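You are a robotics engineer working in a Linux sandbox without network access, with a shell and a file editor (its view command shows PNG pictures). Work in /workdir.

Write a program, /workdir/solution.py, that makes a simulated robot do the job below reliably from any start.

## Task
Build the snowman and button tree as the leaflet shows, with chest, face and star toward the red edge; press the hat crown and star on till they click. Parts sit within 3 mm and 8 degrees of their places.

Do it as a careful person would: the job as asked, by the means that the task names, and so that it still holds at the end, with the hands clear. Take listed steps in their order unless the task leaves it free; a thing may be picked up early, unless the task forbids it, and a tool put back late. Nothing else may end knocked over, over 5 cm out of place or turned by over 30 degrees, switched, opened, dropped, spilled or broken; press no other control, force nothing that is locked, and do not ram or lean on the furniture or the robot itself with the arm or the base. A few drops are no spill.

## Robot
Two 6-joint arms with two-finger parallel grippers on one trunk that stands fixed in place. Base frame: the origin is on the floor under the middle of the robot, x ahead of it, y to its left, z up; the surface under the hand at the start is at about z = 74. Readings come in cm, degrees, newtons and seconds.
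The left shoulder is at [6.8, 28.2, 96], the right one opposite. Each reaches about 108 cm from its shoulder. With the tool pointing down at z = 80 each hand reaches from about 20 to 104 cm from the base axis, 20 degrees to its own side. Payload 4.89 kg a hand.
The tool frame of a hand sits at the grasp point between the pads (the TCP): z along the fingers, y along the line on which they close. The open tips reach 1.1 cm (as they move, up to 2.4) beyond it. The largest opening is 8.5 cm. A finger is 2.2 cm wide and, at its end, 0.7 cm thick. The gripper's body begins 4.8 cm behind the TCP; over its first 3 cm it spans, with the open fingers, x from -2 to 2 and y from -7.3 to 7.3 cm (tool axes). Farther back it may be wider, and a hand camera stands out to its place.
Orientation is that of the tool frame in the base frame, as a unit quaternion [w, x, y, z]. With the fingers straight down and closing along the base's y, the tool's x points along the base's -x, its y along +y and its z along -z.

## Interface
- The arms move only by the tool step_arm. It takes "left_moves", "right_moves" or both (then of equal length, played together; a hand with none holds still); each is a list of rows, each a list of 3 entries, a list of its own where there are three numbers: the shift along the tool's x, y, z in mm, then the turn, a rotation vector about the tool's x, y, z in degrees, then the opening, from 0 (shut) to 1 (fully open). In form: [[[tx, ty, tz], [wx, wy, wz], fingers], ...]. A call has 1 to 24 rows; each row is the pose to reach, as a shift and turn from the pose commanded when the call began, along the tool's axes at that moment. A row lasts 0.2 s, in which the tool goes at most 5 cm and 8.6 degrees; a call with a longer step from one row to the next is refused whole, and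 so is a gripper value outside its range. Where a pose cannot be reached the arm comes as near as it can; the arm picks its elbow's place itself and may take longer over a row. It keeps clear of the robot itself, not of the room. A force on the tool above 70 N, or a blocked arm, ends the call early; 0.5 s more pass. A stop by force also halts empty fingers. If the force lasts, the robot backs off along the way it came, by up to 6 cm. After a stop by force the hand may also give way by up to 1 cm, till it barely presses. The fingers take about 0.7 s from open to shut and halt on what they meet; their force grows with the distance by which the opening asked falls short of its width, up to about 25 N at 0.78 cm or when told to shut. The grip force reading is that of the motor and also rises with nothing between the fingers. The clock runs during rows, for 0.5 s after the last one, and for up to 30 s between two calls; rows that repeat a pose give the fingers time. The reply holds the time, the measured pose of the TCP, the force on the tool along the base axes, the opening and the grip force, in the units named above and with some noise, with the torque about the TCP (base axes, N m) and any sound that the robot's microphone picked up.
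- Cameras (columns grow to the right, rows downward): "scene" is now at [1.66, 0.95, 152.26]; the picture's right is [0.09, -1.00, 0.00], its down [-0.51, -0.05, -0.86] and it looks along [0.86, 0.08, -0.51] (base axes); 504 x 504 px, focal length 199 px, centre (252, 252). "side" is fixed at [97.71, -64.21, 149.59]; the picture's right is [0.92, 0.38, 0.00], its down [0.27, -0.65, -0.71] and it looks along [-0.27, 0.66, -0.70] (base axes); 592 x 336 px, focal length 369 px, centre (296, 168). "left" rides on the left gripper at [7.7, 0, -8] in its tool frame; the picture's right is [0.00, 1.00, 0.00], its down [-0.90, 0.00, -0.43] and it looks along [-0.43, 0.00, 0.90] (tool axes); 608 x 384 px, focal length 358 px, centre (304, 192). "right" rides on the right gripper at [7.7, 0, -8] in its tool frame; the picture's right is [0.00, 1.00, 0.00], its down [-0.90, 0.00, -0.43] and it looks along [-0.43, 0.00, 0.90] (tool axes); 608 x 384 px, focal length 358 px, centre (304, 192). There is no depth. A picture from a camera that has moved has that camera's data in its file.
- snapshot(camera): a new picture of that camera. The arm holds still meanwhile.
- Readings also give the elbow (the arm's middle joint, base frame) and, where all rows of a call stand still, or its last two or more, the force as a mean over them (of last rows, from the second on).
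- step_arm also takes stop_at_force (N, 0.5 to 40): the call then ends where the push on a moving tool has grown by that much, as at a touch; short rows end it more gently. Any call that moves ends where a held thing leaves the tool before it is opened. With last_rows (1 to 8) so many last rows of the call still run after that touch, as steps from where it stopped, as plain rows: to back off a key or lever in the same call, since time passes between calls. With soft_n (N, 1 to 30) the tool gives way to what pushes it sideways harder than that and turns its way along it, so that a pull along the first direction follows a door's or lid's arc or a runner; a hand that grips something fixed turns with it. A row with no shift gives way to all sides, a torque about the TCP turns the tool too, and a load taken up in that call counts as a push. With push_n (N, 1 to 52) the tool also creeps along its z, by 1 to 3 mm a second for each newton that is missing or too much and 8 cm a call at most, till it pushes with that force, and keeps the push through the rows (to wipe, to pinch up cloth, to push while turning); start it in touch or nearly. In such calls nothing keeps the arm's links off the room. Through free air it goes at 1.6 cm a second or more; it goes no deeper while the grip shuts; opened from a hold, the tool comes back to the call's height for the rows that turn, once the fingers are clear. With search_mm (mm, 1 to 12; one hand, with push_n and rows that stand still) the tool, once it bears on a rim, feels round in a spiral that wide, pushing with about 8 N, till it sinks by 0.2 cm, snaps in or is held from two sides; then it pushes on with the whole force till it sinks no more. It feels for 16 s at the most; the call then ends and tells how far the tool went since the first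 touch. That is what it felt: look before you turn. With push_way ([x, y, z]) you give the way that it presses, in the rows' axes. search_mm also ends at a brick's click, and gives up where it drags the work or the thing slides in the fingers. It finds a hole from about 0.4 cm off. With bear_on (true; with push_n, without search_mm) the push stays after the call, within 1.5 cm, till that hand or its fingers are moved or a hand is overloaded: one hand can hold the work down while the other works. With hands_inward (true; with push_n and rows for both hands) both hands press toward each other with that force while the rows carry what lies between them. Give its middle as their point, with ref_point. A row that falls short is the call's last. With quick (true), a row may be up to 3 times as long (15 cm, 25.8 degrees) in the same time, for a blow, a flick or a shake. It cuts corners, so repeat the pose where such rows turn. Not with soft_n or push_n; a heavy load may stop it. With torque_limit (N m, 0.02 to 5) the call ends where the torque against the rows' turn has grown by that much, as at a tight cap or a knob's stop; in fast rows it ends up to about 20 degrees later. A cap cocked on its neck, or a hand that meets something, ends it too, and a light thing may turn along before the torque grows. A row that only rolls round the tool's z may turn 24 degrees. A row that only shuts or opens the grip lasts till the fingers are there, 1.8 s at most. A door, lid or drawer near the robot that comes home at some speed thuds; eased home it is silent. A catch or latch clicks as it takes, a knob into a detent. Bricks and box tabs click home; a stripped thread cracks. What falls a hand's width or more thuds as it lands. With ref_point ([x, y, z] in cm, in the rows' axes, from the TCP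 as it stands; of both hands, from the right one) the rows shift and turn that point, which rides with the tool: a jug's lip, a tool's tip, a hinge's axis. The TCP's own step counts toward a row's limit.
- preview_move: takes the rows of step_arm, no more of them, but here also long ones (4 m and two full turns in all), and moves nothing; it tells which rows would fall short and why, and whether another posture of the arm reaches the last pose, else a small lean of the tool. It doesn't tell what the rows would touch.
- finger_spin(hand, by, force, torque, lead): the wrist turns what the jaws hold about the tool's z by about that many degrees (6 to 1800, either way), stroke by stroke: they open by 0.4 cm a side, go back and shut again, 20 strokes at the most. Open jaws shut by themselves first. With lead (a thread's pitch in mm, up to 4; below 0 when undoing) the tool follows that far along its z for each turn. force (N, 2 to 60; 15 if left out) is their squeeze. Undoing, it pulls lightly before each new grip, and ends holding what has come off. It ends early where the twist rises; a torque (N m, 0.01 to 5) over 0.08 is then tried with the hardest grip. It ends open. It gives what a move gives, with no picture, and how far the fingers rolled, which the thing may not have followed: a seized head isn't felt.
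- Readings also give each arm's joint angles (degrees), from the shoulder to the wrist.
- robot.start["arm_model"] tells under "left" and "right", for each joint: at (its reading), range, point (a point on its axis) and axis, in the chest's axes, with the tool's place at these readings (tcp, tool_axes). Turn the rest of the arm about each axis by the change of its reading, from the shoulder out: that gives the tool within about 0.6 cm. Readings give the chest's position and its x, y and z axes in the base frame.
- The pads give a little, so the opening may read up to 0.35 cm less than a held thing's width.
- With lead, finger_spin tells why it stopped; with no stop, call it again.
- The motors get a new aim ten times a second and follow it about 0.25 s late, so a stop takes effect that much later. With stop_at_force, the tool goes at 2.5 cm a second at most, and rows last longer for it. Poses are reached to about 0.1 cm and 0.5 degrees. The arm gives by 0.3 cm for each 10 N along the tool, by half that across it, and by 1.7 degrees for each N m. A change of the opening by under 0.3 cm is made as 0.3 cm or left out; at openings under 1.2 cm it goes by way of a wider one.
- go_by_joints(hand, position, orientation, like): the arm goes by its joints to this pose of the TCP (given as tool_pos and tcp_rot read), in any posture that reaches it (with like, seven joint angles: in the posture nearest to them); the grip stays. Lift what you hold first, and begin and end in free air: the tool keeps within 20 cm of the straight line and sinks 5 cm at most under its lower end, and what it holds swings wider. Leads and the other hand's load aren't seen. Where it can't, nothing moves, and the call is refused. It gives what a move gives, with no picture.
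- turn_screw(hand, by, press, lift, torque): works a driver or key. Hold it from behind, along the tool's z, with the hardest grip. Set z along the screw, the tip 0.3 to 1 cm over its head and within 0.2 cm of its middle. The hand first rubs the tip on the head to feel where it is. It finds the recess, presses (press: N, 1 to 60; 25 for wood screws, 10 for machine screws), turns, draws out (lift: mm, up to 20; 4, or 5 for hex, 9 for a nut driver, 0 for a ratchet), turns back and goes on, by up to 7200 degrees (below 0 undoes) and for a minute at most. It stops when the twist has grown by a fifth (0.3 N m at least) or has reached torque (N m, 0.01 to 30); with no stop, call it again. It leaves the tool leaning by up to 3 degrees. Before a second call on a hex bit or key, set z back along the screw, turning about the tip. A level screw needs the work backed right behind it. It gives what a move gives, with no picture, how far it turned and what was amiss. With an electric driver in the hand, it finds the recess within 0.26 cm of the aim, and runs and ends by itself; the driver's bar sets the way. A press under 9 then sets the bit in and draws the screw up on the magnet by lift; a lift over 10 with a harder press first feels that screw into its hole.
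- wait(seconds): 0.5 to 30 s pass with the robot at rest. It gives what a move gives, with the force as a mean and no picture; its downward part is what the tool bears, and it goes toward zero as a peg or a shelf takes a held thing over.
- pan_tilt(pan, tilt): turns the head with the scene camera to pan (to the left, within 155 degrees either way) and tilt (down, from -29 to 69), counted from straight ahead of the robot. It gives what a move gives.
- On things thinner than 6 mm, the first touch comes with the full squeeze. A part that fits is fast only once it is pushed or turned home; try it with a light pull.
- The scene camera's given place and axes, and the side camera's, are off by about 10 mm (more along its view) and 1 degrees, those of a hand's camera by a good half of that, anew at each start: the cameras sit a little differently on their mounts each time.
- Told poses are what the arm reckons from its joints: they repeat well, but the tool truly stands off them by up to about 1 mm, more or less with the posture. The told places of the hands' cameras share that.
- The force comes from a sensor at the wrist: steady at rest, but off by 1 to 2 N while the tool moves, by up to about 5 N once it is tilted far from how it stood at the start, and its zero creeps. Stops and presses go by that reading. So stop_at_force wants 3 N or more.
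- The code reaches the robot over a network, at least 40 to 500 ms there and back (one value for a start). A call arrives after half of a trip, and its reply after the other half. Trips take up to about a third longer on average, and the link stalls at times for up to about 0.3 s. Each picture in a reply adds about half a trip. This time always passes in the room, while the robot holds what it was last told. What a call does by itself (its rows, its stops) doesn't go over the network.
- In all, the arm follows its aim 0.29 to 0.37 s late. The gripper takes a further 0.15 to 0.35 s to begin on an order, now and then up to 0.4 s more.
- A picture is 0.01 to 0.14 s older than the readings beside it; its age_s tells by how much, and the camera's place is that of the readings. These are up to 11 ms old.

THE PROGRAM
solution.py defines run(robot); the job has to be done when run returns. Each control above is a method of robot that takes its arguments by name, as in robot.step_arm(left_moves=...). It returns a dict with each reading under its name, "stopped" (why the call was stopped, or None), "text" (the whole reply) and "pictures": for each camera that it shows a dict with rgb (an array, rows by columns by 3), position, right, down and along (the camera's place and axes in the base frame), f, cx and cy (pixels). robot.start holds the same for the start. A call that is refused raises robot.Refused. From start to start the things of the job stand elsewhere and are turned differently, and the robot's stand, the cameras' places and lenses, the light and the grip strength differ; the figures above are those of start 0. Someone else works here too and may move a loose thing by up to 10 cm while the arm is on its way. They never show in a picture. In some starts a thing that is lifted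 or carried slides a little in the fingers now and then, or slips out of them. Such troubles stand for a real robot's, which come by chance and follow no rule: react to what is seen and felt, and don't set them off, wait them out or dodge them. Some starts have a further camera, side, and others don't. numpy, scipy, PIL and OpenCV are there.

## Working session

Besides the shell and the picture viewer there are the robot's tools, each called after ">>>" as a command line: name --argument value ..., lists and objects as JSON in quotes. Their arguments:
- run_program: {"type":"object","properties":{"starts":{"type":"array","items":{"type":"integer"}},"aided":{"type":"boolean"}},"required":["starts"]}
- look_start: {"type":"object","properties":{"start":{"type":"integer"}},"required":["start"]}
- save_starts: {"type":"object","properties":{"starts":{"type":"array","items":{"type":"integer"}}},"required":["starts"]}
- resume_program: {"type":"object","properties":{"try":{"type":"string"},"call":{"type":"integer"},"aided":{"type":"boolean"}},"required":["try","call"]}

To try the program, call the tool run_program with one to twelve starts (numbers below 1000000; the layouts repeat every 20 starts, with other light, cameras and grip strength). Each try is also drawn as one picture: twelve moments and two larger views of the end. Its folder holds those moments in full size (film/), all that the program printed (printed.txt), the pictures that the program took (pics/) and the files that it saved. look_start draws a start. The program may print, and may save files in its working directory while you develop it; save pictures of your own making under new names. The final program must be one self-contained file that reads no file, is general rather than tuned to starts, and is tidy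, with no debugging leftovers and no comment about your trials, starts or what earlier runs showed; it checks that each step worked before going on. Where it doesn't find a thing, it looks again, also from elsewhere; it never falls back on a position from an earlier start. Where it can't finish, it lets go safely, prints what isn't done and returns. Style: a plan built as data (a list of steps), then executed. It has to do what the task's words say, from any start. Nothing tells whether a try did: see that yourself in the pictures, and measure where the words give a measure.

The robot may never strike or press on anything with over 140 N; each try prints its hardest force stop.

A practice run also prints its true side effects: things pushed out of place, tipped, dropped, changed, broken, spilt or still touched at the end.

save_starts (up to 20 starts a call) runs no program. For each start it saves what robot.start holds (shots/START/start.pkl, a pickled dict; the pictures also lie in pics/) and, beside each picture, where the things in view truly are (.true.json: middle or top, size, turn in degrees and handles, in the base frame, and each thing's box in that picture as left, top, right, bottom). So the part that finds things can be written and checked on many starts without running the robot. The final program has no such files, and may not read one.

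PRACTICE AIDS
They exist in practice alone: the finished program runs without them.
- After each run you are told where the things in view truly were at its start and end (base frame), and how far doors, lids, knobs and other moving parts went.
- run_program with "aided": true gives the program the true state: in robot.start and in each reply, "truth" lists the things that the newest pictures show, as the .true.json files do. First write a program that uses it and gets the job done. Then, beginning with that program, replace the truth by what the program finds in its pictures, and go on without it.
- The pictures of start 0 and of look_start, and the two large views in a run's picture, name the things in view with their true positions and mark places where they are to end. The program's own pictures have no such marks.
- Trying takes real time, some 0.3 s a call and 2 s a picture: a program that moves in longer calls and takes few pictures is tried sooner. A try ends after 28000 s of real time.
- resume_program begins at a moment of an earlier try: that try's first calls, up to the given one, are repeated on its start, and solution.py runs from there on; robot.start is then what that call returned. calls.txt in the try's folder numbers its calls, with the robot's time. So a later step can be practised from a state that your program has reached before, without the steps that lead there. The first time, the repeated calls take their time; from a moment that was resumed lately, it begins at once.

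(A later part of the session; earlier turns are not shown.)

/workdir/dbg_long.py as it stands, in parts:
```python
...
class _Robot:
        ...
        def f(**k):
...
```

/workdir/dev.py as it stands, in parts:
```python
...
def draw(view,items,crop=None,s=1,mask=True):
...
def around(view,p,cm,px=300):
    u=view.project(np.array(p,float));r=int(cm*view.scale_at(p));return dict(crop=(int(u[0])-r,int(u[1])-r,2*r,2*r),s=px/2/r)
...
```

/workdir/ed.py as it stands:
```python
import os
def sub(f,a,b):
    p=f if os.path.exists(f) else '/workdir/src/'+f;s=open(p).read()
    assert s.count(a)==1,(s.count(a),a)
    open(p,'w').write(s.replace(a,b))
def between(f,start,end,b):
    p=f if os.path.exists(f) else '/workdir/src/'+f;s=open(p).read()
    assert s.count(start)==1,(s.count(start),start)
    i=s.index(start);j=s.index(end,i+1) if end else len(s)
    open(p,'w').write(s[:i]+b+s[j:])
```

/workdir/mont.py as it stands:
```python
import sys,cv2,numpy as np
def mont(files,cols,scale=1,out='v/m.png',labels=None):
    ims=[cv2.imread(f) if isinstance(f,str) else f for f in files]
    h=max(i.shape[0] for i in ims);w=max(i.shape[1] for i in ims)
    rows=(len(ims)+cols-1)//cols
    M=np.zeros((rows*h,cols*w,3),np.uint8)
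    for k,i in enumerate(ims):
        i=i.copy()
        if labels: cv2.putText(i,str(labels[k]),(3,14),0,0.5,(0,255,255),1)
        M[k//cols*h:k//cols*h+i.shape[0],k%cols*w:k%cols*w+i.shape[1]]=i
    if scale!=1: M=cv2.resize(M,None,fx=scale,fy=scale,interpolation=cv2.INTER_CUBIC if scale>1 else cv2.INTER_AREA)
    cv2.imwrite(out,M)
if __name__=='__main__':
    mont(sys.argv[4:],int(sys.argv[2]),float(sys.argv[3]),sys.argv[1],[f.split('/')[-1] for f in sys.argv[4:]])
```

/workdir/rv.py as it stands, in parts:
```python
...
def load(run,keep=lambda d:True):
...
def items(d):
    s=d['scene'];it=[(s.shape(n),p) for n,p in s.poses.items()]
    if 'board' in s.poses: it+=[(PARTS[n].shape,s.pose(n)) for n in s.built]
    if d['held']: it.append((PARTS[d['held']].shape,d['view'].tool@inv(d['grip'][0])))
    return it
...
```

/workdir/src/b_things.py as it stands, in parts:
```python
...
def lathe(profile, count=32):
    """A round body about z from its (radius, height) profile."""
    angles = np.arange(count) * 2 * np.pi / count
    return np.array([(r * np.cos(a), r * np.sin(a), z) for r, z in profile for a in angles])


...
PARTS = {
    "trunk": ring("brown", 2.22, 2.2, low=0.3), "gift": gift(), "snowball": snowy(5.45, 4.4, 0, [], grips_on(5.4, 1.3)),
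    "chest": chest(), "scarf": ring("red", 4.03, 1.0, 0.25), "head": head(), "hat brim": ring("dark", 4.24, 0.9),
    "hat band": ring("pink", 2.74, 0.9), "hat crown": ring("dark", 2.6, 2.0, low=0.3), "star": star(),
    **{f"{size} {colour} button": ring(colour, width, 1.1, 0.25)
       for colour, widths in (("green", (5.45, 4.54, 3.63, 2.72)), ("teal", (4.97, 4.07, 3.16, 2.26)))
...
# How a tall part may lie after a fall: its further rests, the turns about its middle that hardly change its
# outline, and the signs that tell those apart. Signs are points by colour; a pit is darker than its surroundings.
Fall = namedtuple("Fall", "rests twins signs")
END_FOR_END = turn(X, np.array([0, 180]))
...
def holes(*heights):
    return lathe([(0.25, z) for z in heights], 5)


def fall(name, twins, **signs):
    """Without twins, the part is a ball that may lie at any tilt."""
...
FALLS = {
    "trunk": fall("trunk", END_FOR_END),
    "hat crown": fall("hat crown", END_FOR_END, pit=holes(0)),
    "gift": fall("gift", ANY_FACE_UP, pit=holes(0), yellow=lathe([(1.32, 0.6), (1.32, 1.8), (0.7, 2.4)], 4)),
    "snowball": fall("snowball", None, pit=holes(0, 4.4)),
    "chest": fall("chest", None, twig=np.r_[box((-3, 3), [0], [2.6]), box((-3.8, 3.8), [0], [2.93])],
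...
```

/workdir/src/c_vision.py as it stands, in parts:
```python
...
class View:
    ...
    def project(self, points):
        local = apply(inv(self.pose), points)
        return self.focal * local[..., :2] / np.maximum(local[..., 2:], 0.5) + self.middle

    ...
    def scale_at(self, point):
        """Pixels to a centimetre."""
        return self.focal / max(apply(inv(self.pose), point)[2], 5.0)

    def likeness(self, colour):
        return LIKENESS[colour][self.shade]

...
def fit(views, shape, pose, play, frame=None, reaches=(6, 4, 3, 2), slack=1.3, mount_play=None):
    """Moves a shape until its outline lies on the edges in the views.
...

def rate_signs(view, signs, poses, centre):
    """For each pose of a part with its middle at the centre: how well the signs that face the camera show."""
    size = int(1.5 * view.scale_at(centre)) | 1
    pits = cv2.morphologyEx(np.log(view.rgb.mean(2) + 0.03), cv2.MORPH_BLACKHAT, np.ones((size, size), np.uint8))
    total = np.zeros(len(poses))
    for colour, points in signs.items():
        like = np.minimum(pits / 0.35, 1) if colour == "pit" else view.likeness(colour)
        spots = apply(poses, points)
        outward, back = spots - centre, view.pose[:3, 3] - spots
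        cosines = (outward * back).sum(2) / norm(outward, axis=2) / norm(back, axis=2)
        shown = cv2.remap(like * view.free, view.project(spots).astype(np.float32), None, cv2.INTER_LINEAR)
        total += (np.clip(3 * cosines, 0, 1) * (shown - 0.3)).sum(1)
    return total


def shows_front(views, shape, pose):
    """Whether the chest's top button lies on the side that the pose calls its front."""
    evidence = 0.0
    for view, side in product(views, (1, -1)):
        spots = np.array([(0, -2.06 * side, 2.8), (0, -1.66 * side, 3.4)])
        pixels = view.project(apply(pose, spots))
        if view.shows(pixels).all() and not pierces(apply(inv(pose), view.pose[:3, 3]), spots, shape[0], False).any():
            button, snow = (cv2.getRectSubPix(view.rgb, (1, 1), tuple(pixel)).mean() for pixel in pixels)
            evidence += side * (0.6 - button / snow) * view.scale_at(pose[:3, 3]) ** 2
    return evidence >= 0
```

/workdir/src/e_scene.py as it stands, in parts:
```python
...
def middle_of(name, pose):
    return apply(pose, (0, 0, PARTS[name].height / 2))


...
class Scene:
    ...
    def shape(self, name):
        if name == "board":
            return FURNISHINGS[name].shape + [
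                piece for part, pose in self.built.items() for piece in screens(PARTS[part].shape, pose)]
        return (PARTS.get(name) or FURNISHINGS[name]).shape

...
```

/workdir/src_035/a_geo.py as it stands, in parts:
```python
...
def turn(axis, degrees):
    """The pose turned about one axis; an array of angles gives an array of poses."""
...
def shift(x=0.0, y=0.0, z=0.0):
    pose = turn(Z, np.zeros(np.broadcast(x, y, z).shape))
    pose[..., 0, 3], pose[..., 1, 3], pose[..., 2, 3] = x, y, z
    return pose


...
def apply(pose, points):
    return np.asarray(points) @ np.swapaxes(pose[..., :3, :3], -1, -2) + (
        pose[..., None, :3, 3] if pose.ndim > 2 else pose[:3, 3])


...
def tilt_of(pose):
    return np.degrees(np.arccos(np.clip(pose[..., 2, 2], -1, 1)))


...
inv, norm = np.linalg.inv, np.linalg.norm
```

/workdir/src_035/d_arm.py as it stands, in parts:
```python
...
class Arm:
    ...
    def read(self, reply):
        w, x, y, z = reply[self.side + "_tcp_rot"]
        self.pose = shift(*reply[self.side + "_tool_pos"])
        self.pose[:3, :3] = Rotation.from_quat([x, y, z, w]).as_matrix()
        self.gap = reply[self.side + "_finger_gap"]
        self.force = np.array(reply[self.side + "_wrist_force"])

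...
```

```bash
cd /workdir && for s in 1306 1307; do echo "== $s"; sed -n '/^hat crown/,/^\(OK\|LOST\)/p' runs/036_start$s/dbg.txt | grep -E "^[a-zA-Z]|attitude|setback|put down|take |make room"  | cut -c1-130; done;  sed -n '/^head/,/^\(OK\|LOST\)/p' runs/036_start1305/dbg.txt | grep -E "^[a-zA-Z]|attitude|setback|put down|take |make room"; sed -n '/^trunk/,/^\(OK\|LOST\)/p' runs/036_start1301/dbg.txt | grep -E "^[a-zA-Z]|attitude|setback|put down|take |make room"; sed -n '/^hat crown/,/^\(OK\|LOST\)/p' runs/036_start1300/dbg.txt; cat q9.py
```

```text
== 1306
hat crown 462.0
   take hat crown left cost 0.9 heading -110.0 lean 33.0 2.6 4.2
   attitude hat crown 95.0 score 4.5 other end 3.4
   take hat crown left cost 0.6 heading 179.0 lean -52.0 2.6 4.2
   put down [49.8 11.2 73.9] 180.0 0.0 0.20489841965052163
   attitude hat crown 179.0 score 13.8 other end -0.0
   take hat crown left cost 0.1 heading 186.0 lean -0.0 2.6 4.2
   put down [49.8 11.2 75.9] 30.0 180.0 0
   attitude hat crown 180.0 score 13.8 other end -0.0
   take hat crown left cost 0.1 heading 118.0 lean -0.0 2.6 4.2
   put down [49.8  9.7 75.9] 30.0 180.0 0
   attitude hat crown 179.0 score 13.8 other end -0.0
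   take hat crown left cost 3.0 heading -86.0 lean 52.0 2.6 4.2
   put down [67.8 -4.3 75.2] 0.0 90.0 0
   attitude hat crown 91.0 score 4.0 other end 3.7
   take hat crown right cost 1.4 heading -270.0 lean 42.0 2.6 4.2
   put down [67.8 -5.3 73.9] 30.0 0.0 0.16404227022660506
   attitude hat crown 179.0 score 13.8 other end -0.0
   take hat crown right cost 1.3 heading -48.0 lean 42.0 2.6 4.2
   put down [67.3 -6.2 75.2] 150.0 90.0 0
   attitude hat crown 90.0 score 3.5 other end 2.7
   take hat crown left cost 0.4 heading 62.0 lean -42.0 2.6 4.2
   put down [49.8  9.7 73.9] 180.0 0.0 0.25233309121879016
   attitude hat crown 0.0 score -0.0 other end -0.1
   take hat crown left cost 0.3 heading -141.0 lean 33.0 2.6 4.2
   put down [49.8  9.7 73.9] 30.0 0.0 0
OK hat crown 9
== 1307
hat crown 657.6
   take hat crown left cost 0.0 heading 60.0 lean 33.0 2.6 4.2
   attitude hat crown 90.0 score 4.5 other end 4.4
   take hat crown left cost 0.3 heading -104.0 lean 42.0 2.6 4.2
   put down [56.4 29.9 74.4] 120.0 0.0 0.25954783565119327
   attitude hat crown 177.0 score 13.8 other end -0.0
   take hat crown left cost 2.0 heading -15.0 lean 42.0 2.6 4.2
   put down [57.1 35.4 75.7] 120.0 90.0 0
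   attitude hat crown 94.0 score 4.3 other end 3.7
   take hat crown left cost 0.5 heading 209.0 lean -42.0 2.6 4.2
   put down [56.4 29.9 74.4] 0.0 0.0 0.7968804996279346
   attitude hat crown 176.0 score 13.8 other end -0.0
   take hat crown left cost 4.0 heading -12.0 lean 42.0 2.6 4.2
   put down [57.1 35.4 75.7] 120.0 90.0 0
   attitude hat crown 94.0 score 4.6 other end 3.7
   take hat crown left cost 1.4 heading -150.0 lean 52.0 2.6 4.2
   put down [56.4 29.9 74.4] -150.0 0.0 0.12845892321589075
   attitude hat crown 175.0 score 13.8 other end -0.0
   take hat crown left cost 1.6 heading -72.0 lean 42.0 2.6 4.2
   put down [57.1 35.4 75.7] 120.0 90.0 0
   attitude hat crown 94.0 score 4.1 other end 3.7
   take hat crown left cost 2.5 heading 210.0 lean -42.0 2.6 4.2
   put down [56.4 29.9 74.4] 0.0 0.0 0.6940173489365862
   attitude hat crown 180.0 score 13.8 other end 0.0
   take hat crown left cost 2.5 heading 267.0 lean -42.0 2.6 4.2
   put down [58.9 35.9 75.7] -90.0 90.0 0
LOST hat crown the hat crown could not be taken
head 469.8
   take head left cost 0.1 heading -3.0 lean 33.0 3.6 5.2
   attitude head 180.0 score 17.1 other end 15.6
   take head left cost 0.9 heading 34.0 lean -0.0 3.63 5.23
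   put down [56.3 25.1 77.5] -120.0 180.0 0
   attitude head 180.0 score 16.3 other end 15.4
   take head left cost 0.6 heading -37.0 lean 52.0 3.63 5.23
   put down [72.8 13.1 75.8] 180.0 90.0 0.16198891971490353
   attitude head 90.0 score 21.7 other end 15.2
   take head left cost 1.1 heading -90.0 lean 42.0 3.63 5.23
   put down [72.8 11.6 74. ] 120.0 0.0 0.4337509506831509
   attitude head 0.0 score 20.8 other end 16.6
   take head left cost 0.5 heading 39.0 lean 33.0 3.6 5.2
   put down [72.8 11.6 74. ] 120.0 0.0 0
OK head 5
trunk 390.2
   take trunk right cost 0.0 heading -40.0 lean 33.0 2.22 3.8200000000000003
   attitude trunk 89.0 score -0.1 other end -0.1
   take trunk right cost 0.3 heading -120.0 lean 20.0 2.22 3.8200000000000003
   put down [ 55.3 -22.7  75.6] 150.0 90.0 0
   attitude trunk 89.0 score -0.1 other end -0.1
   take trunk right cost 0.4 heading 60.0 lean -20.0 2.22 3.8200000000000003
   put down [ 55.3 -22.7  75.6] 150.0 90.0 0
   attitude trunk 89.0 score -0.1 other end -0.1
   take trunk right cost 0.5 heading 59.0 lean 20.0 2.22 3.8200000000000003
   put down [ 55.3 -22.7  75.6] 150.0 90.0 0
   attitude trunk 88.0 score -0.1 other end -0.1
   take trunk right cost 0.5 heading 240.0 lean -42.0 2.22 3.8200000000000003
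   put down [ 55.9 -21.7  74.5] -120.0 0.0 0.05329564063351029
   attitude trunk 0.0 score -0.0 other end -0.2
   take trunk right cost 0.2 heading -240.0 lean 33.0 2.22 3.8200000000000003
   put down [ 55.9 -21.7  74.5] 30.0 0.0 0
OK trunk 6
hat crown 88.9
   sight hat crown 0.93 [65.27 29.88 74.41] 0.0 0.0 [-0.04 -0.1  -0.01]
   take hat crown left cost 0.1 heading -90.0 lean 33.0 2.6 4.2
   pregrip 0.11 65 [-0.03 -0.12  0.01]
LOST hat crown the hat crown is no longer under the fingers
from rv import *
import sys
def tiles(run,tags,n):
    L=load(run,lambda d:d['tag'] in tags);out=[]
    for t in tags:
        M=[d for d in L if d['tag']==t];name=t.split(' ',1)[1]
        M=[d for d in M if name in d['poses']]
        for d in [M[int(k)] for k in np.linspace(1,len(M)-1,min(n,len(M)-1))]:
            out.append((draw(d['view'],[],mask=False,**around(d['view'],middle_of(name,d['poses'][name]),4.2,200)),f"{run[-4:]} {d['k']}"))
    return out
T=tiles('029_start1001',['look trunk','look gift'],7)+tiles('029_start1004',['look hat crown','look head'],7)+tiles('029_start1007',['look snowball','look trunk'],7)
mont([t[0] for t in T],7,1,'v/a.png',[t[1] for t in T])
```

```bash
cd /workdir && cat > q12.py <<'E'
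from rv import *
T=[]
for run,rng in (('036_start1307',(0,8)),('036_start1307',(8,16)),('036_start1306',(0,4)),('036_start1303',(0,4))):
    L=load(run,lambda d:d['tag']=='round hat crown')[rng[0]:rng[1]]
    for d in L:
        T.append((draw(d['view'],[],mask=False,**around(d['view'],middle_of('hat crown',d['poses']['hat crown']),2.6,190)),f"{run[-4:]} {d['k']}"))
T=[((255*(t[0]/255.)**0.55).astype(np.uint8),t[1]) for t in T]
mont([t[0] for t in T],8,1,'v/a.png',[t[1] for t in T])
E
python q12.py
```

```text
(no output)
```

View /workdir/v/a.png

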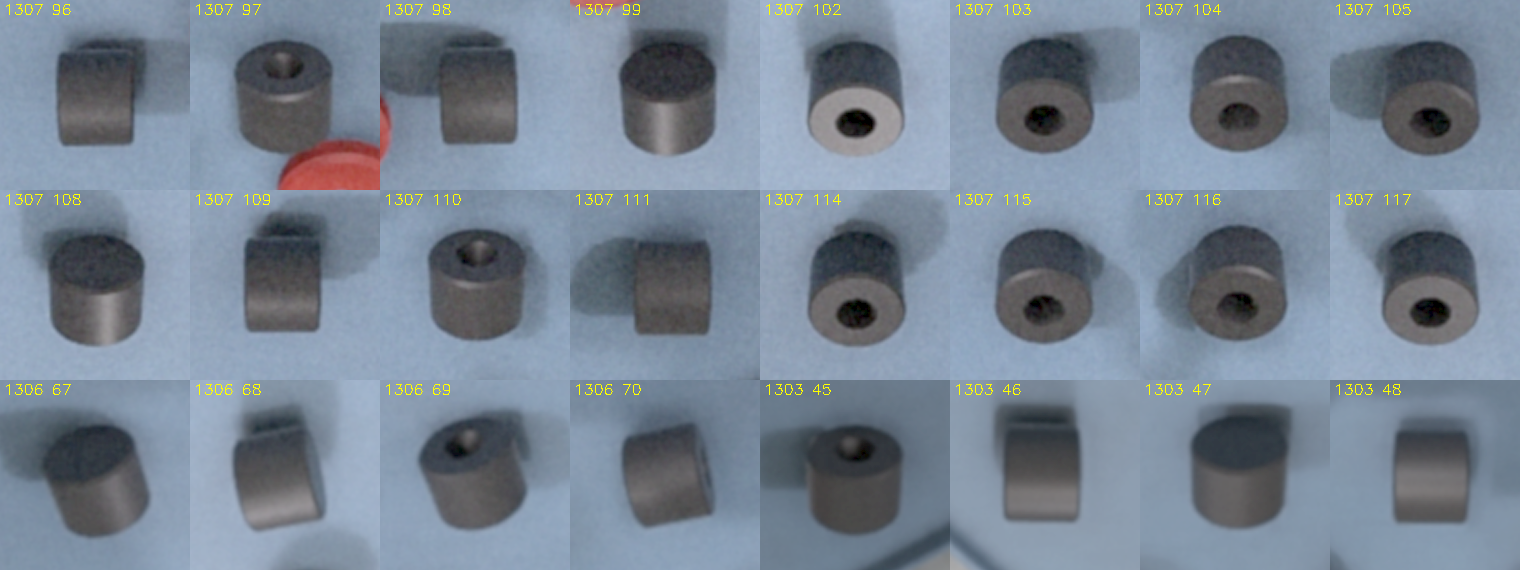

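```bash
cd /workdir && cat dev.py | head -30; cat > q13.py <<'E'
from rv import *
import dev,re,io,contextlib
G=rate_signs.__globals__
src=open('src/c_vision.py').read();f=src[src.index('def rate_signs'):src.index('def shows_front')]
for run in sorted(glob.glob('runs/036_*')):
    L=load(run.split('/')[1],lambda d:d['tag'].startswith('round'))
    for k in range(0,len(L),4):
        M=L[k:k+4];name=M[0]['tag'][6:]
        if name=='trunk' or len({d['tag'] for d in M})>1: continue
        out=[]
        for size in (1.5,1.15):
            exec(f.replace('1.5 * view',f'{size} * view'),G)
            s=M[-1]['scene'];part,(_,twins,signs)=PARTS[name],FALLS[name];views=[d['view'] for d in M]
            pose=fit(views,part.shape[:1],s.poses[name],[1,1,1,0,0,0],reaches=(12,8,5,3)).pose;centre=middle_of(name,pose)
            if twins is None:
                rolls=range(0,part.period or 1,9)
                yaw,tilt,roll=np.array(list(product(range(0,360,9),[0,*range(36,145,9),180],rolls))).T
                turned=shift(*centre)@turn(Z,yaw)@turn(X,tilt)@turn(Z,roll)
            else: turned=pose@shift(z=part.height/2)@twins
            poses=turned@shift(z=-part.height/2)
            sc=sum(G['rate_signs'](v,signs,poses,centre) for v in views)-tilt_of(poses)/1000;b=np.argmax(sc)
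            out.append(f"{tilt_of(poses[b]):4.0f} {poses[b,:3,2].round(1)} {sc[b]:.1f}/{sc[poses[:,:3,2]@poses[b,:3,2]<-.8].max(initial=-99):.1f}".ljust(40))
        print(run[-4:],M[0]['k'],name.ljust(10),*out)
E
time python q13.py | grep -v "gift *17\|gift *180"
```

```text
import glob,pickle,time,sys
exec(''.join(open(f).read() for f in sorted(glob.glob('/workdir/src/*.py'))))
from mont import mont
DEBUG=None;BOARD=FURNISHINGS["board"].shape
np.set_printoptions(precision=2,suppress=True,linewidth=170)
class FR: pass
fr=FR();fr.start=pickle.load(open('/workdir/shots/0/start.pkl','rb'))
def draw(view,items,crop=None,s=1,mask=True):
    im=np.clip(view.rgb[...,::-1]*125,0,255).astype(np.uint8)
    if mask: im[(cv2.morphologyEx(view.free.astype(np.uint8),cv2.MORPH_GRADIENT,np.ones((2,2),np.uint8))>0)]=(255,0,255)
    x,y,w,h=crop or (0,0,608,384)
    im=cv2.warpAffine(im,np.array([[s,0,-x*s+(s-1)/2],[0,s,-y*s+(s-1)/2]],float),(int(w*s),int(h*s)),flags=cv2.INTER_CUBIC)
    for shape,pose in items:
        for c,p,n in outline(view,shape,pose):
            for u in view.project(apply(pose,p)):
                cv2.circle(im,(int(((u[0]-x+.5)*s-.5)*8),int(((u[1]-y+.5)*s-.5)*8)),6,(0,255,255),-1,cv2.LINE_AA,3)
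    return im
def around(view,p,cm,px=300):
    u=view.project(np.array(p,float));r=int(cm*view.scale_at(p));return dict(crop=(int(u[0])-r,int(u[1])-r,2*r,2*r),s=px/2/r)
def calibrated(f):
    L,T=pickle.load(open(f,'rb'));b=T['snow board'];B=shift(*b['centre'][:2],74)@turn(Z,b['yaw']);out=[]
    for side in('right','left'):
        a=Arm(fr,side);V=[(t,View(p,a)) for t,s,p in L if s==side];P=B
        for k in range(2):
            F=fit([v for t,v in V if t in('survey','board')],BOARD,P,[2,2,.3,0,0,5],reaches=(16,12,8,6,4,3,2) if k==0 else (3,2,2),mount_play=[.7,.7,1.2,.7,.7,.7]);P=F.pose
        for t,v in V: v.uncover()
        print(side,six_of(inv(B)@P)[[0,1,2,5]],six_of(a.mount),round(F.support,2));out+=V
    return out,T
1300 27 gift         86 [0.9 0.3 0.1] 4.9/2.8                 86 [0.9 0.3 0.1] 4.9/0.4              
1300 45 gift         90 [ 0.9 -0.5  0. ] 6.3/1.8              90 [ 0.9 -0.5  0. ] 6.2/1.3           
1300 57 gift         92 [-0.9 -0.5 -0. ] 5.2/1.8              92 [-0.9 -0.5 -0. ] 5.0/0.6           
1300 63 gift          0 [0. 0. 1.] 5.0/1.8                     0 [0. 0. 1.] 5.0/1.3                 
1300 73 snowball      0 [0. 0. 1.] 14.0/13.8                   0 [0. 0. 1.] 14.0/13.8               
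1300 83 head          0 [0. 0. 1.] 21.1/17.7                   0 [0. 0. 1.] 21.1/17.6               
1300 96 chest         0 [0. 0. 1.] 18.1/17.0                   0 [0. 0. 1.] 18.1/17.0               
1301 26 head         90 [-0.3 -1.   0. ] 10.8/10.4            90 [-0.3 -1.   0. ] 10.5/10.3         
1301 32 head          0 [0. 0. 1.] 20.8/16.8                   0 [0. 0. 1.] 20.8/16.8               
1301 44 snowball      0 [0. 0. 1.] 14.0/13.8                   0 [0. 0. 1.] 14.0/13.8               
1301 91 chest         0 [0. 0. 1.] 17.8/17.0                   0 [0. 0. 1.] 17.8/17.0               
1301 104 gift         90 [ 0.9  0.3 -0. ] 5.3/5.0              90 [ 0.9  0.3 -0. ] 5.3/2.4           
1301 116 gift         93 [-0.5  0.9 -0.1] 5.2/4.2              93 [-0.5  0.9 -0.1] 5.1/3.5           
1301 122 gift          0 [0. 0. 1.] 8.8/8.2                     0 [0. 0. 1.] 8.8/7.9                 
1302 37 snowball      0 [0. 0. 1.] 14.0/13.8                   0 [0. 0. 1.] 14.0/13.8               
1302 50 hat crown    95 [-1.  -0.1 -0.1] 4.3/3.8              95 [-1.  -0.1 -0.1] 2.9/0.8           
1302 56 hat crown     0 [0. 0. 1.] 0.0/-1.4                    0 [0. 0. 1.] 0.0/-3.3                
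1302 67 gift         91 [-1.  -0.2 -0. ] 5.5/2.8              91 [-1.  -0.2 -0. ] 5.4/2.4           
1302 73 gift          0 [0. 0. 1.] 7.3/4.5                     0 [0. 0. 1.] 7.3/3.9                 
1302 84 gift         87 [-0.5 -0.9  0. ] 5.2/2.8              87 [-0.5 -0.9  0. ] 5.2/1.5           
1302 90 gift          0 [0. 0. 1.] 6.9/4.7                     0 [0. 0. 1.] 6.9/4.2                 
1302 101 head          0 [0. 0. 1.] 20.0/16.2                   0 [0. 0. 1.] 19.9/16.2               
1303 23 head          0 [0. 0. 1.] 20.3/16.0                   0 [0. 0. 1.] 20.3/16.0               
1303 34 snowball      0 [0. 0. 1.] 14.0/13.8                   0 [0. 0. 1.] 14.0/13.8               
1303 45 hat crown    85 [ 0.8 -0.6  0.1] 3.4/2.9              95 [-0.8  0.6 -0.1] 2.3/-0.5          
1303 51 hat crown    90 [-0.  1.  0.] 4.3/3.6                 90 [-0.  1.  0.] 4.1/-0.1             
1303 57 hat crown     0 [0. 0. 1.] -0.0/-1.5                   0 [0. 0. 1.] -0.0/-2.2               
1303 76 gift         89 [ 0. -1.  0.] 5.9/1.4                 89 [ 0. -1.  0.] 5.8/0.4              
1304 26 chest        45 [ 0.2 -0.7  0.7] 14.8/12.5            45 [ 0.2 -0.7  0.7] 14.8/12.5         
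1304 32 chest         0 [0. 0. 1.] 20.3/18.1                   0 [0. 0. 1.] 20.3/18.1               
1304 98 gift         93 [-0.5 -0.9 -0.1] 6.0/2.6              93 [-0.5 -0.9 -0.1] 6.0/0.7           
1304 104 gift          1 [-0.  0.  1.] 9.1/5.2                  1 [-0.  0.  1.] 9.1/4.6              
1305 39 chest         0 [0. 0. 1.] 19.6/15.0                   0 [0. 0. 1.] 19.6/15.0               
1305 52 snowball     63 [-0.7  0.5  0.5] 9.3/9.2              63 [-0.7  0.5  0.5] 9.3/9.2           
1305 58 snowball      0 [0. 0. 1.] 14.0/13.8                   0 [0. 0. 1.] 14.0/13.8               
1305 71 head        180 [ 0. -0. -1.] 17.1/15.6              180 [ 0. -0. -1.] 17.1/15.5            
1305 77 head        180 [ 0. -0. -1.] 16.3/15.4              180 [ 0. -0. -1.] 16.3/15.3            
1305 84 head         90 [ 0. -1.  0.] 21.7/15.2               90 [ 0. -1.  0.] 21.7/15.1            
1305 90 head          0 [0. 0. 1.] 20.8/16.6                   0 [0. 0. 1.] 20.8/16.4               
1305 115 gift         95 [ 0.5 -0.9 -0.1] 7.7/1.8              95 [ 0.5 -0.9 -0.1] 7.7/0.7           
1305 121 gift          1 [-0. -0.  1.] 8.3/7.4                  1 [-0. -0.  1.] 8.3/7.0              
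1305 126 gift          0 [0. 0. 1.] 10.3/7.8                    0 [0. 0. 1.] 10.3/7.1                
1306 24 chest         0 [0. 0. 1.] 19.8/16.9                   0 [0. 0. 1.] 19.8/16.9               
1306 34 head          0 [0. 0. 1.] 19.4/15.9                   0 [0. 0. 1.] 19.4/15.5               
1306 58 snowball      0 [0. 0. 1.] 14.0/13.8                   0 [0. 0. 1.] 14.0/13.8               
1306 67 hat crown    95 [-1.   0.1 -0.1] 4.5/3.4              85 [ 1.  -0.1  0.1] 3.3/2.3           
1306 73 hat crown   179 [-0.  0. -1.] 13.8/-0.0              179 [-0.  0. -1.] 13.8/-0.0            
1306 79 hat crown   180 [-0.  0. -1.] 13.8/-0.0              180 [-0.  0. -1.] 13.8/-0.0            
1306 85 hat crown   179 [-0.  0. -1.] 13.8/-0.0              179 [-0.  0. -1.] 13.8/-0.0            
1306 91 hat crown    91 [-0.  1. -0.] 4.0/3.7                 89 [ 0. -1.  0.] 3.5/-0.1             
1306 97 hat crown   179 [ 0.  0. -1.] 13.8/-0.0              179 [ 0.  0. -1.] 13.8/-0.0            
1306 103 hat crown    90 [ 0.5  0.9 -0. ] 3.5/2.7              90 [ 0.5  0.9 -0. ] 3.4/-0.9          
1306 109 hat crown     0 [0. 0. 1.] -0.0/-0.1                   0 [0. 0. 1.] -0.0/-1.6               
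1307 43 snowball      0 [0. 0. 1.] 14.0/13.8                   0 [0. 0. 1.] 14.0/13.8               
1307 54 head          0 [0. 0. 1.] 20.6/16.8                   0 [0. 0. 1.] 20.6/16.7               
1307 67 gift         95 [-0.8 -0.6 -0.1] 4.5/-0.7             95 [-0.8 -0.6 -0.1] 4.4/-0.8          
1307 72 snowball      0 [0. 0. 1.] 14.0/13.8                   0 [0. 0. 1.] 14.0/13.8               
1307 78 gift         92 [-0.8 -0.6 -0. ] 6.6/0.8              92 [-0.8 -0.6 -0. ] 6.5/0.3           
1307 84 gift          0 [0. 0. 1.] 9.3/4.2                     0 [0. 0. 1.] 9.3/3.6                 
1307 96 hat crown    90 [-0.2 -1.   0. ] 4.5/4.4              90 [ 0.2  1.  -0. ] 3.6/3.6           
1307 102 hat crown   177 [ 0.  0. -1.] 13.8/-0.0              177 [ 0.  0. -1.] 13.8/-0.0            
1307 108 hat crown    94 [-0.9 -0.5 -0.1] 4.3/3.7              86 [0.9 0.5 0.1] 2.8/2.7              
1307 114 hat crown   176 [-0.   0.1 -1. ] 13.8/-0.0           176 [-0.   0.1 -1. ] 13.8/-0.0         
1307 120 hat crown    94 [-0.9 -0.5 -0.1] 4.6/3.7              86 [0.9 0.5 0.1] 3.0/1.9              
1307 126 hat crown   175 [-0.1  0.  -1. ] 13.8/-0.0           175 [-0.1  0.  -1. ] 13.8/-0.0         
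1307 132 hat crown    94 [-0.9 -0.5 -0.1] 4.1/3.7              86 [0.9 0.5 0.1] 2.9/1.7              
1307 138 hat crown   180 [ 0. -0. -1.] 13.8/0.0               180 [ 0. -0. -1.] 13.8/0.0             
real	0m38.546s
user	0m37.682s
sys	0m1.236s
```

```bash
cd /workdir && cat > e9.py <<'E'
from ed import *
sub('src/c_vision.py','''    size = int(1.5 * view.scale_at(centre)) | 1
    pits = cv2.morphologyEx(np.log(view.rgb.mean(2) + 0.03), cv2.MORPH_BLACKHAT, np.ones((size, size), np.uint8))
''','''    size = int(1.15 * view.scale_at(centre)) | 1
    depth = cv2.morphologyEx(np.log(view.rgb.mean(2) + 0.03), cv2.MORPH_BLACKHAT, np.ones((size, size), np.uint8))
    reliefs = {"pit": np.minimum(depth / 0.35, 1), "plain": 0.3 - np.minimum(depth / 0.35, 1)}
''')
sub('src/c_vision.py','''        like = np.minimum(pits / 0.35, 1) if colour == "pit" else view.likeness(colour)
''','''        like = reliefs[colour] if colour in reliefs else view.likeness(colour)
''')
sub('src/b_things.py','''fall("hat crown", END_FOR_END, pit=holes(0)),''','''fall("hat crown", END_FOR_END, pit=holes(0), plain=lathe([(0.8, 0)], 6)),''')
E
python e9.py; sed -i 's/for size in (1.5,1.15):/for size in (1.15,):/; s/if name==.trunk. or/if name!="hat crown" or/' q13.py; python q13.py
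```

```text
1302 50 hat crown    85 [1.  0.1 0.1] -4.0/-4.1            
1302 56 hat crown     0 [0. 0. 1.] 0.0/-7.2                
1303 45 hat crown    95 [-0.8  0.6 -0.1] -4.0/-4.4         
1303 51 hat crown    90 [-0.  1.  0.] 0.4/-2.8             
1303 57 hat crown     0 [0. 0. 1.] -0.0/-5.7               
1306 67 hat crown    85 [ 1.  -0.1  0.1] -3.3/-4.1         
1306 73 hat crown   179 [-0.  0. -1.] 10.4/-0.0            
1306 79 hat crown   180 [-0.  0. -1.] 10.5/-0.0            
1306 85 hat crown   179 [-0.  0. -1.] 10.4/-0.0            
1306 91 hat crown    89 [ 0. -1.  0.] -0.9/-3.8            
1306 97 hat crown   179 [ 0.  0. -1.] 9.3/-0.0             
1306 103 hat crown    90 [ 0.5  0.9 -0. ] -2.3/-4.6         
1306 109 hat crown     0 [0. 0. 1.] -0.0/-6.0               
1307 96 hat crown    90 [ 0.2  1.  -0. ] -2.5/-2.9         
1307 102 hat crown   177 [ 0.  0. -1.] 7.7/-0.0             
1307 108 hat crown    86 [0.9 0.5 0.1] -3.1/-4.4            
1307 114 hat crown   176 [-0.   0.1 -1. ] 6.7/-0.0          
1307 120 hat crown    86 [0.9 0.5 0.1] -2.7/-5.3            
1307 126 hat crown   175 [-0.1  0.  -1. ] 7.7/-0.0          
1307 132 hat crown    86 [0.9 0.5 0.1] -2.7/-5.1            
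1307 138 hat crown   180 [ 0. -0. -1.] 7.5/0.0              
```

```bash
cd /workdir && cat > q12.py <<'E'
from rv import *
T=[]
for run,rng in (('036_start1307',(0,4)),('036_start1302',(0,4)),('036_start1306',(0,4)),('036_start1303',(0,4))):
    L=load(run,lambda d:d['tag']=='round hat crown')[rng[0]:rng[1]];name='hat crown';part=PARTS[name];s=L[-1]['scene']
    pose=fit([d['view'] for d in L],part.shape[:1],s.poses[name],[1,1,1,0,0,0],reaches=(12,8,5,3)).pose
    for d in L:
        v=d['view'];c=middle_of(name,pose);A=around(v,c,2.6,190)
        T.append((draw(v,[(part.shape,pose)],mask=False,**A),f"{run[-4:]} {d['k']}"))
        size=int(1.15*v.scale_at(c))|1
        depth=cv2.morphologyEx(np.log(v.rgb.mean(2)+0.03),cv2.MORPH_BLACKHAT,np.ones((size,size),np.uint8))
        v.rgb=np.dstack([np.minimum(depth/.35,1)*2]*3)
        im=draw(v,[],mask=False,**A);x,y,w,h=A['crop']
        for u in v.project(apply(pose,holes(0,2))): cv2.circle(im,(int((u[0]-x)*A['s']),int((u[1]-y)*A['s'])),2,(0,0,255),-1)
        T.append((im,''))
mont([t[0] for t in T],8,1,'v/a.png',[t[1] for t in T])
E
python q12.py
```

```text
(no output)
```

View /workdir/v/a.png

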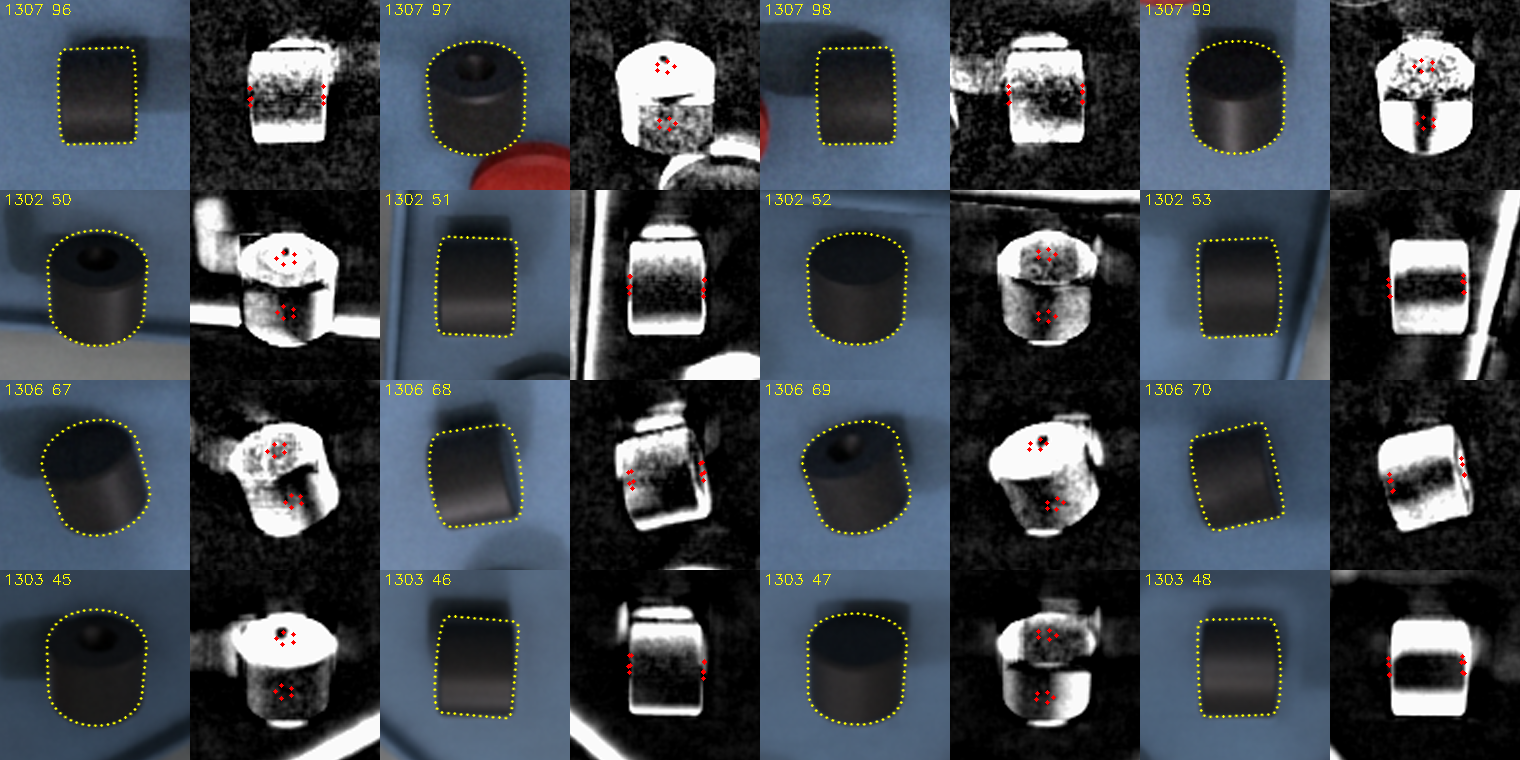

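```bash
cd /workdir && cat > e9.py <<'E'
from ed import *
between('src/c_vision.py','def rate_signs','def shows_front','''def rate_signs(view, signs, poses, centre):
    """For each pose of a part with its middle at the centre: how well the signs that face the camera show."""
    light, scale = cv2.GaussianBlur(np.log(view.rgb.mean(2) + 0.03), (0, 0), 1), view.scale_at(centre)
    total = np.zeros(len(poses))
    for colour, points in signs.items():
        if colour in RELIEFS:
            operation, size, depth = RELIEFS[colour]
            like = np.minimum(cv2.morphologyEx(light, operation, np.ones((int(size * scale) | 1,) * 2)) / depth, 1)
        else:
            like = view.likeness(colour)
        spots = apply(poses, points)
        outward, back = spots - centre, view.pose[:3, 3] - spots
        cosines = (outward * back).sum(2) / norm(outward, axis=2) / norm(back, axis=2)
        shown = cv2.remap(like * view.free, view.project(spots).astype(np.float32), None, cv2.INTER_LINEAR)
        total += (np.clip(4 * cosines - 0.8, 0, 1) * (shown - 0.3)).sum(1)
    return total


''')
sub('src/c_vision.py','def rate_signs','''# How a hole shows: as a pit in a light face, as an uneven spot in a dark one. Filter, its size, and a clear response.
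RELIEFS = {"pit": (cv2.MORPH_BLACKHAT, 1.15, 0.35), "uneven": (cv2.MORPH_GRADIENT, 0.4, 0.5)}


def rate_signs''')
sub('src/b_things.py','''pit=holes(0), plain=lathe([(0.8, 0)], 6)),''','''uneven=holes(0)),''')
sub('src/b_things.py','''Signs are points by colour; a pit is darker than its surroundings.''','''Signs are points by colour or by relief.''')
E
python e9.py; sed -i 's/if name!="hat crown" or/if name=="trunk" or/' q13.py; python q13.py | grep -v "gift *17\|gift *180\|snowball  *0\|head  *0"
```

```text
1300 27 gift         86 [0.9 0.3 0.1] 3.5/0.0              
1300 45 gift         90 [ 0.9 -0.5  0. ] 6.9/1.5           
1300 57 gift         92 [-0.9 -0.5 -0. ] 6.0/1.3           
1300 63 gift          0 [0. 0. 1.] 4.7/0.5                 
1300 96 chest         0 [0. 0. 1.] 17.6/16.1               
1301 26 head         90 [0.3 1.  0. ] 8.6/8.3              
1301 91 chest         0 [0. 0. 1.] 16.4/15.7               
1301 104 gift         90 [ 0.9  0.3 -0. ] 6.4/2.7           
1301 116 gift         93 [-0.5  0.9 -0.1] 5.8/2.3           
1301 122 gift          0 [0. 0. 1.] 7.9/5.7                 
1302 50 hat crown    95 [-1.  -0.1 -0.1] 3.7/-0.0          
1302 56 hat crown     0 [0. 0. 1.] 0.0/-3.6                
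1302 67 gift         91 [-1.  -0.2 -0. ] 6.2/3.2           
1302 73 gift          0 [0. 0. 1.] 7.0/2.8                 
1302 78 gift          0 [0. 0. 1.] 6.3/5.0                 
1302 84 gift         87 [-0.5 -0.9  0. ] 5.8/2.4           
1302 90 gift          0 [0. 0. 1.] 6.7/3.0                 
1303 45 hat crown    95 [-0.8  0.6 -0.1] 3.7/-0.6          
1303 51 hat crown    90 [-0.  1.  0.] 3.8/-0.5             
1303 57 hat crown     0 [0. 0. 1.] -0.0/-3.9               
1303 76 gift         89 [ 0. -1.  0.] 6.6/1.6              
1304 26 chest        36 [ 0.3 -0.5  0.8] 11.8/10.4         
1304 32 chest         0 [0. 0. 1.] 18.7/16.0               
1304 98 gift         93 [-0.5 -0.9 -0.1] 7.2/1.1           
1304 104 gift          1 [-0.  0.  1.] 8.6/2.8              
1305 39 chest         0 [0. 0. 1.] 17.6/14.9               
1305 52 snowball     63 [-0.7  0.5  0.5] 4.9/4.9           
1305 71 head        180 [ 0. -0. -1.] 15.6/15.2            
1305 84 head         90 [ 0. -1.  0.] 17.6/12.0            
1305 115 gift         95 [ 0.5 -0.9 -0.1] 7.6/0.8           
1305 121 gift          1 [-0. -0.  1.] 7.6/5.1              
1305 126 gift          0 [0. 0. 1.] 9.0/4.8                 
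1306 24 chest         0 [0. 0. 1.] 17.7/15.6               
1306 67 hat crown    85 [ 1.  -0.1  0.1] 2.9/0.9           
1306 73 hat crown   179 [-0.  0. -1.] 13.8/-0.0            
1306 79 hat crown   180 [-0.  0. -1.] 13.8/-0.0            
1306 85 hat crown   179 [-0.  0. -1.] 13.8/-0.0            
1306 91 hat crown    89 [ 0. -1.  0.] 3.4/-0.5             
1306 97 hat crown   179 [ 0.  0. -1.] 13.8/-0.0            
1306 103 hat crown    90 [ 0.5  0.9 -0. ] 3.3/0.5           
1306 109 hat crown     0 [0. 0. 1.] -0.0/-2.1               
1307 67 gift         95 [-0.8 -0.6 -0.1] 5.7/0.4           
1307 78 gift         92 [-0.8 -0.6 -0. ] 7.8/1.2           
1307 84 gift          0 [0. 0. 1.] 8.2/2.1                 
1307 96 hat crown    90 [ 0.2  1.  -0. ] 3.3/1.2           
1307 102 hat crown   177 [ 0.  0. -1.] 13.8/-0.0            
1307 108 hat crown    86 [0.9 0.5 0.1] 2.9/0.7              
1307 114 hat crown   176 [-0.   0.1 -1. ] 13.8/-0.0         
1307 120 hat crown    86 [0.9 0.5 0.1] 2.9/0.7              
1307 126 hat crown   175 [-0.1  0.  -1. ] 13.8/-0.0         
1307 132 hat crown    86 [0.9 0.5 0.1] 2.9/1.0              
1307 138 hat crown   180 [ 0. -0. -1.] 13.8/0.0             
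```

```bash
cd /workdir && cat > q12.py <<'E'
from rv import *
T=[]
for run,name,ks in (('036_start1305','head',[71,72,73,74,77,78,79,80,84,85,86,87,90,91,92,93]),('036_start1301','head',[26,27,28,29]),('036_start1304','chest',[26,27,28,29]),('036_start1301','chest',[91,92,93,94]),('036_start1305','snowball',[52,53,54,55])):
    L=load(run,lambda d:d['k'] in ks)
    for d in L:
        v=d['view'];c=middle_of(name,d['poses'][name]);A=around(v,c,4,190)
        T.append((draw(v,[],mask=False,**A),f"{run[-4:]} {d['k']}"))
mont([t[0] for t in T],8,1,'v/a.png',[t[1] for t in T])
E
python q12.py
```

```text
(no output)
```

View /workdir/v/a.png

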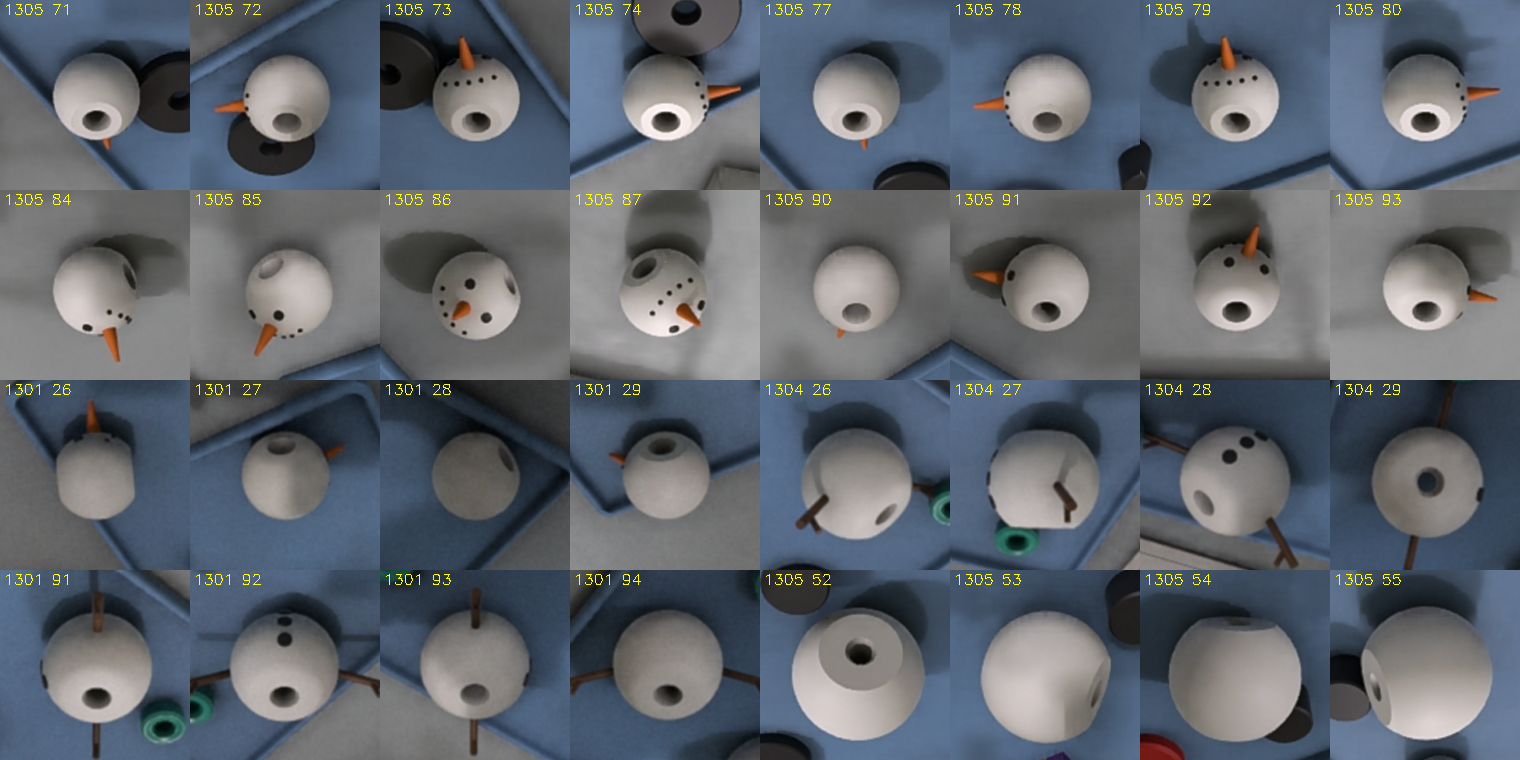

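```bash
cd /workdir && grep -n "def " src/c_vision.py | head -40; cat > q14.py <<'E'
from rv import *
for ks,flip in (([77,78,79,80],1),([71,72,73,74],1),([90,91,92,93],0)):
    L=load('036_start1305',lambda d:d['k'] in ks);V=[d['view'] for d in L];s=L[0]['scene'];p=s.poses['head']
    c=middle_of('head',p);best=None
    for yaw in range(0,360,8):
        q=shift(*c)@turn(Z,yaw)@turn(X,180*flip)@shift(z=-1.5);f=fit(V,PARTS['head'].shape,q,[1,1,1,0,0,8],shift(*c),(8,5,3,2),1.5)
        if best is None or f.support>best.support: best=f
    p=best.pose;v=V[2];c=middle_of('head',p);u=v.project(c);r=1.7*v.scale_at(c)
    g=np.log(v.rgb.mean(2)+.03);b=cv2.morphologyEx(g,cv2.MORPH_BLACKHAT,np.ones((11,11),np.uint8))
    m=np.zeros(g.shape,np.uint8);cv2.circle(m,(int(u[0]),int(u[1])),int(r),1,-1)
    n,lab,st,ce=cv2.connectedComponentsWithStats(((b>.6)&(m>0)).astype(np.uint8))
    S=np.random.default_rng(0).normal(size=(200000,3));S=S/norm(S,axis=1)[:,None]*1.83+[0,0,1.5];W=apply(p,S);ok=((W-c)*(v.pose[:3,3]-W)).sum(1)>0;U=v.project(W[ok])
    print(round(best.support,2),[(S[ok][np.argmin(norm(U-e,axis=1))].round(2).tolist(),int(a)) for e,a in zip(ce[1:],st[1:,4])])
E
python q14.py
```

```text
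25:def likeness_tables():
44:def table_colour(pictures):
54:def fill(image, pixels, value):
62:    def __init__(self, picture, arm):
72:    def develop(self):
81:    def pose(self):
84:    def uncover(self):
91:    def project(self, points):
95:    def on_level(self, pixel, height):
100:    def scale_at(self, point):
104:    def likeness(self, colour):
107:    def shows(self, pixels, margin=4):
114:def pierces(eye, points, piece, beyond):
124:def outline(view, shape, pose):
150:def find_edges(view, colour, pixels, normals, reach):
172:def fit(views, shape, pose, play, frame=None, reaches=(6, 4, 3, 2), slack=1.3, mount_play=None):
210:def match(view, shape, poses, radius, free):
241:def scan(views, patch, poses, inset):
259:def blobs(view, colour, radius, free, height, count):
274:def rate_signs(view, signs, poses, centre):
292:def shows_front(views, shape, pose):
0.92 [([0.62, -1.67, 1.92], 4), ([-0.61, -1.67, 1.92], 1), ([-0.75, -1.63, 1.86], 2), ([0.96, -1.45, 0.92], 9), ([0.47, -1.57, 0.69], 9), ([-0.99, -1.43, 0.94], 9), ([-0.49, -1.57, 0.69], 8), ([-0.0, -1.59, 0.59], 9), ([0.21, -0.4, -0.27], 117)]
0.92 [([0.62, -1.66, 1.94], 3), ([0.96, -1.44, 0.9], 8), ([0.48, -1.56, 0.67], 9), ([-0.49, -1.56, 0.68], 12), ([-0.0, -1.59, 0.59], 9), ([-0.98, -1.42, 0.89], 7), ([0.24, -0.38, -0.27], 117)]
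0.96 [([0.98, -1.48, 1.06], 1), ([0.22, -1.82, 1.43], 4), ([0.7, -1.6, 2.04], 40), ([-0.72, -1.6, 2.02], 33), ([0.08, -0.43, 3.28], 121)]
```

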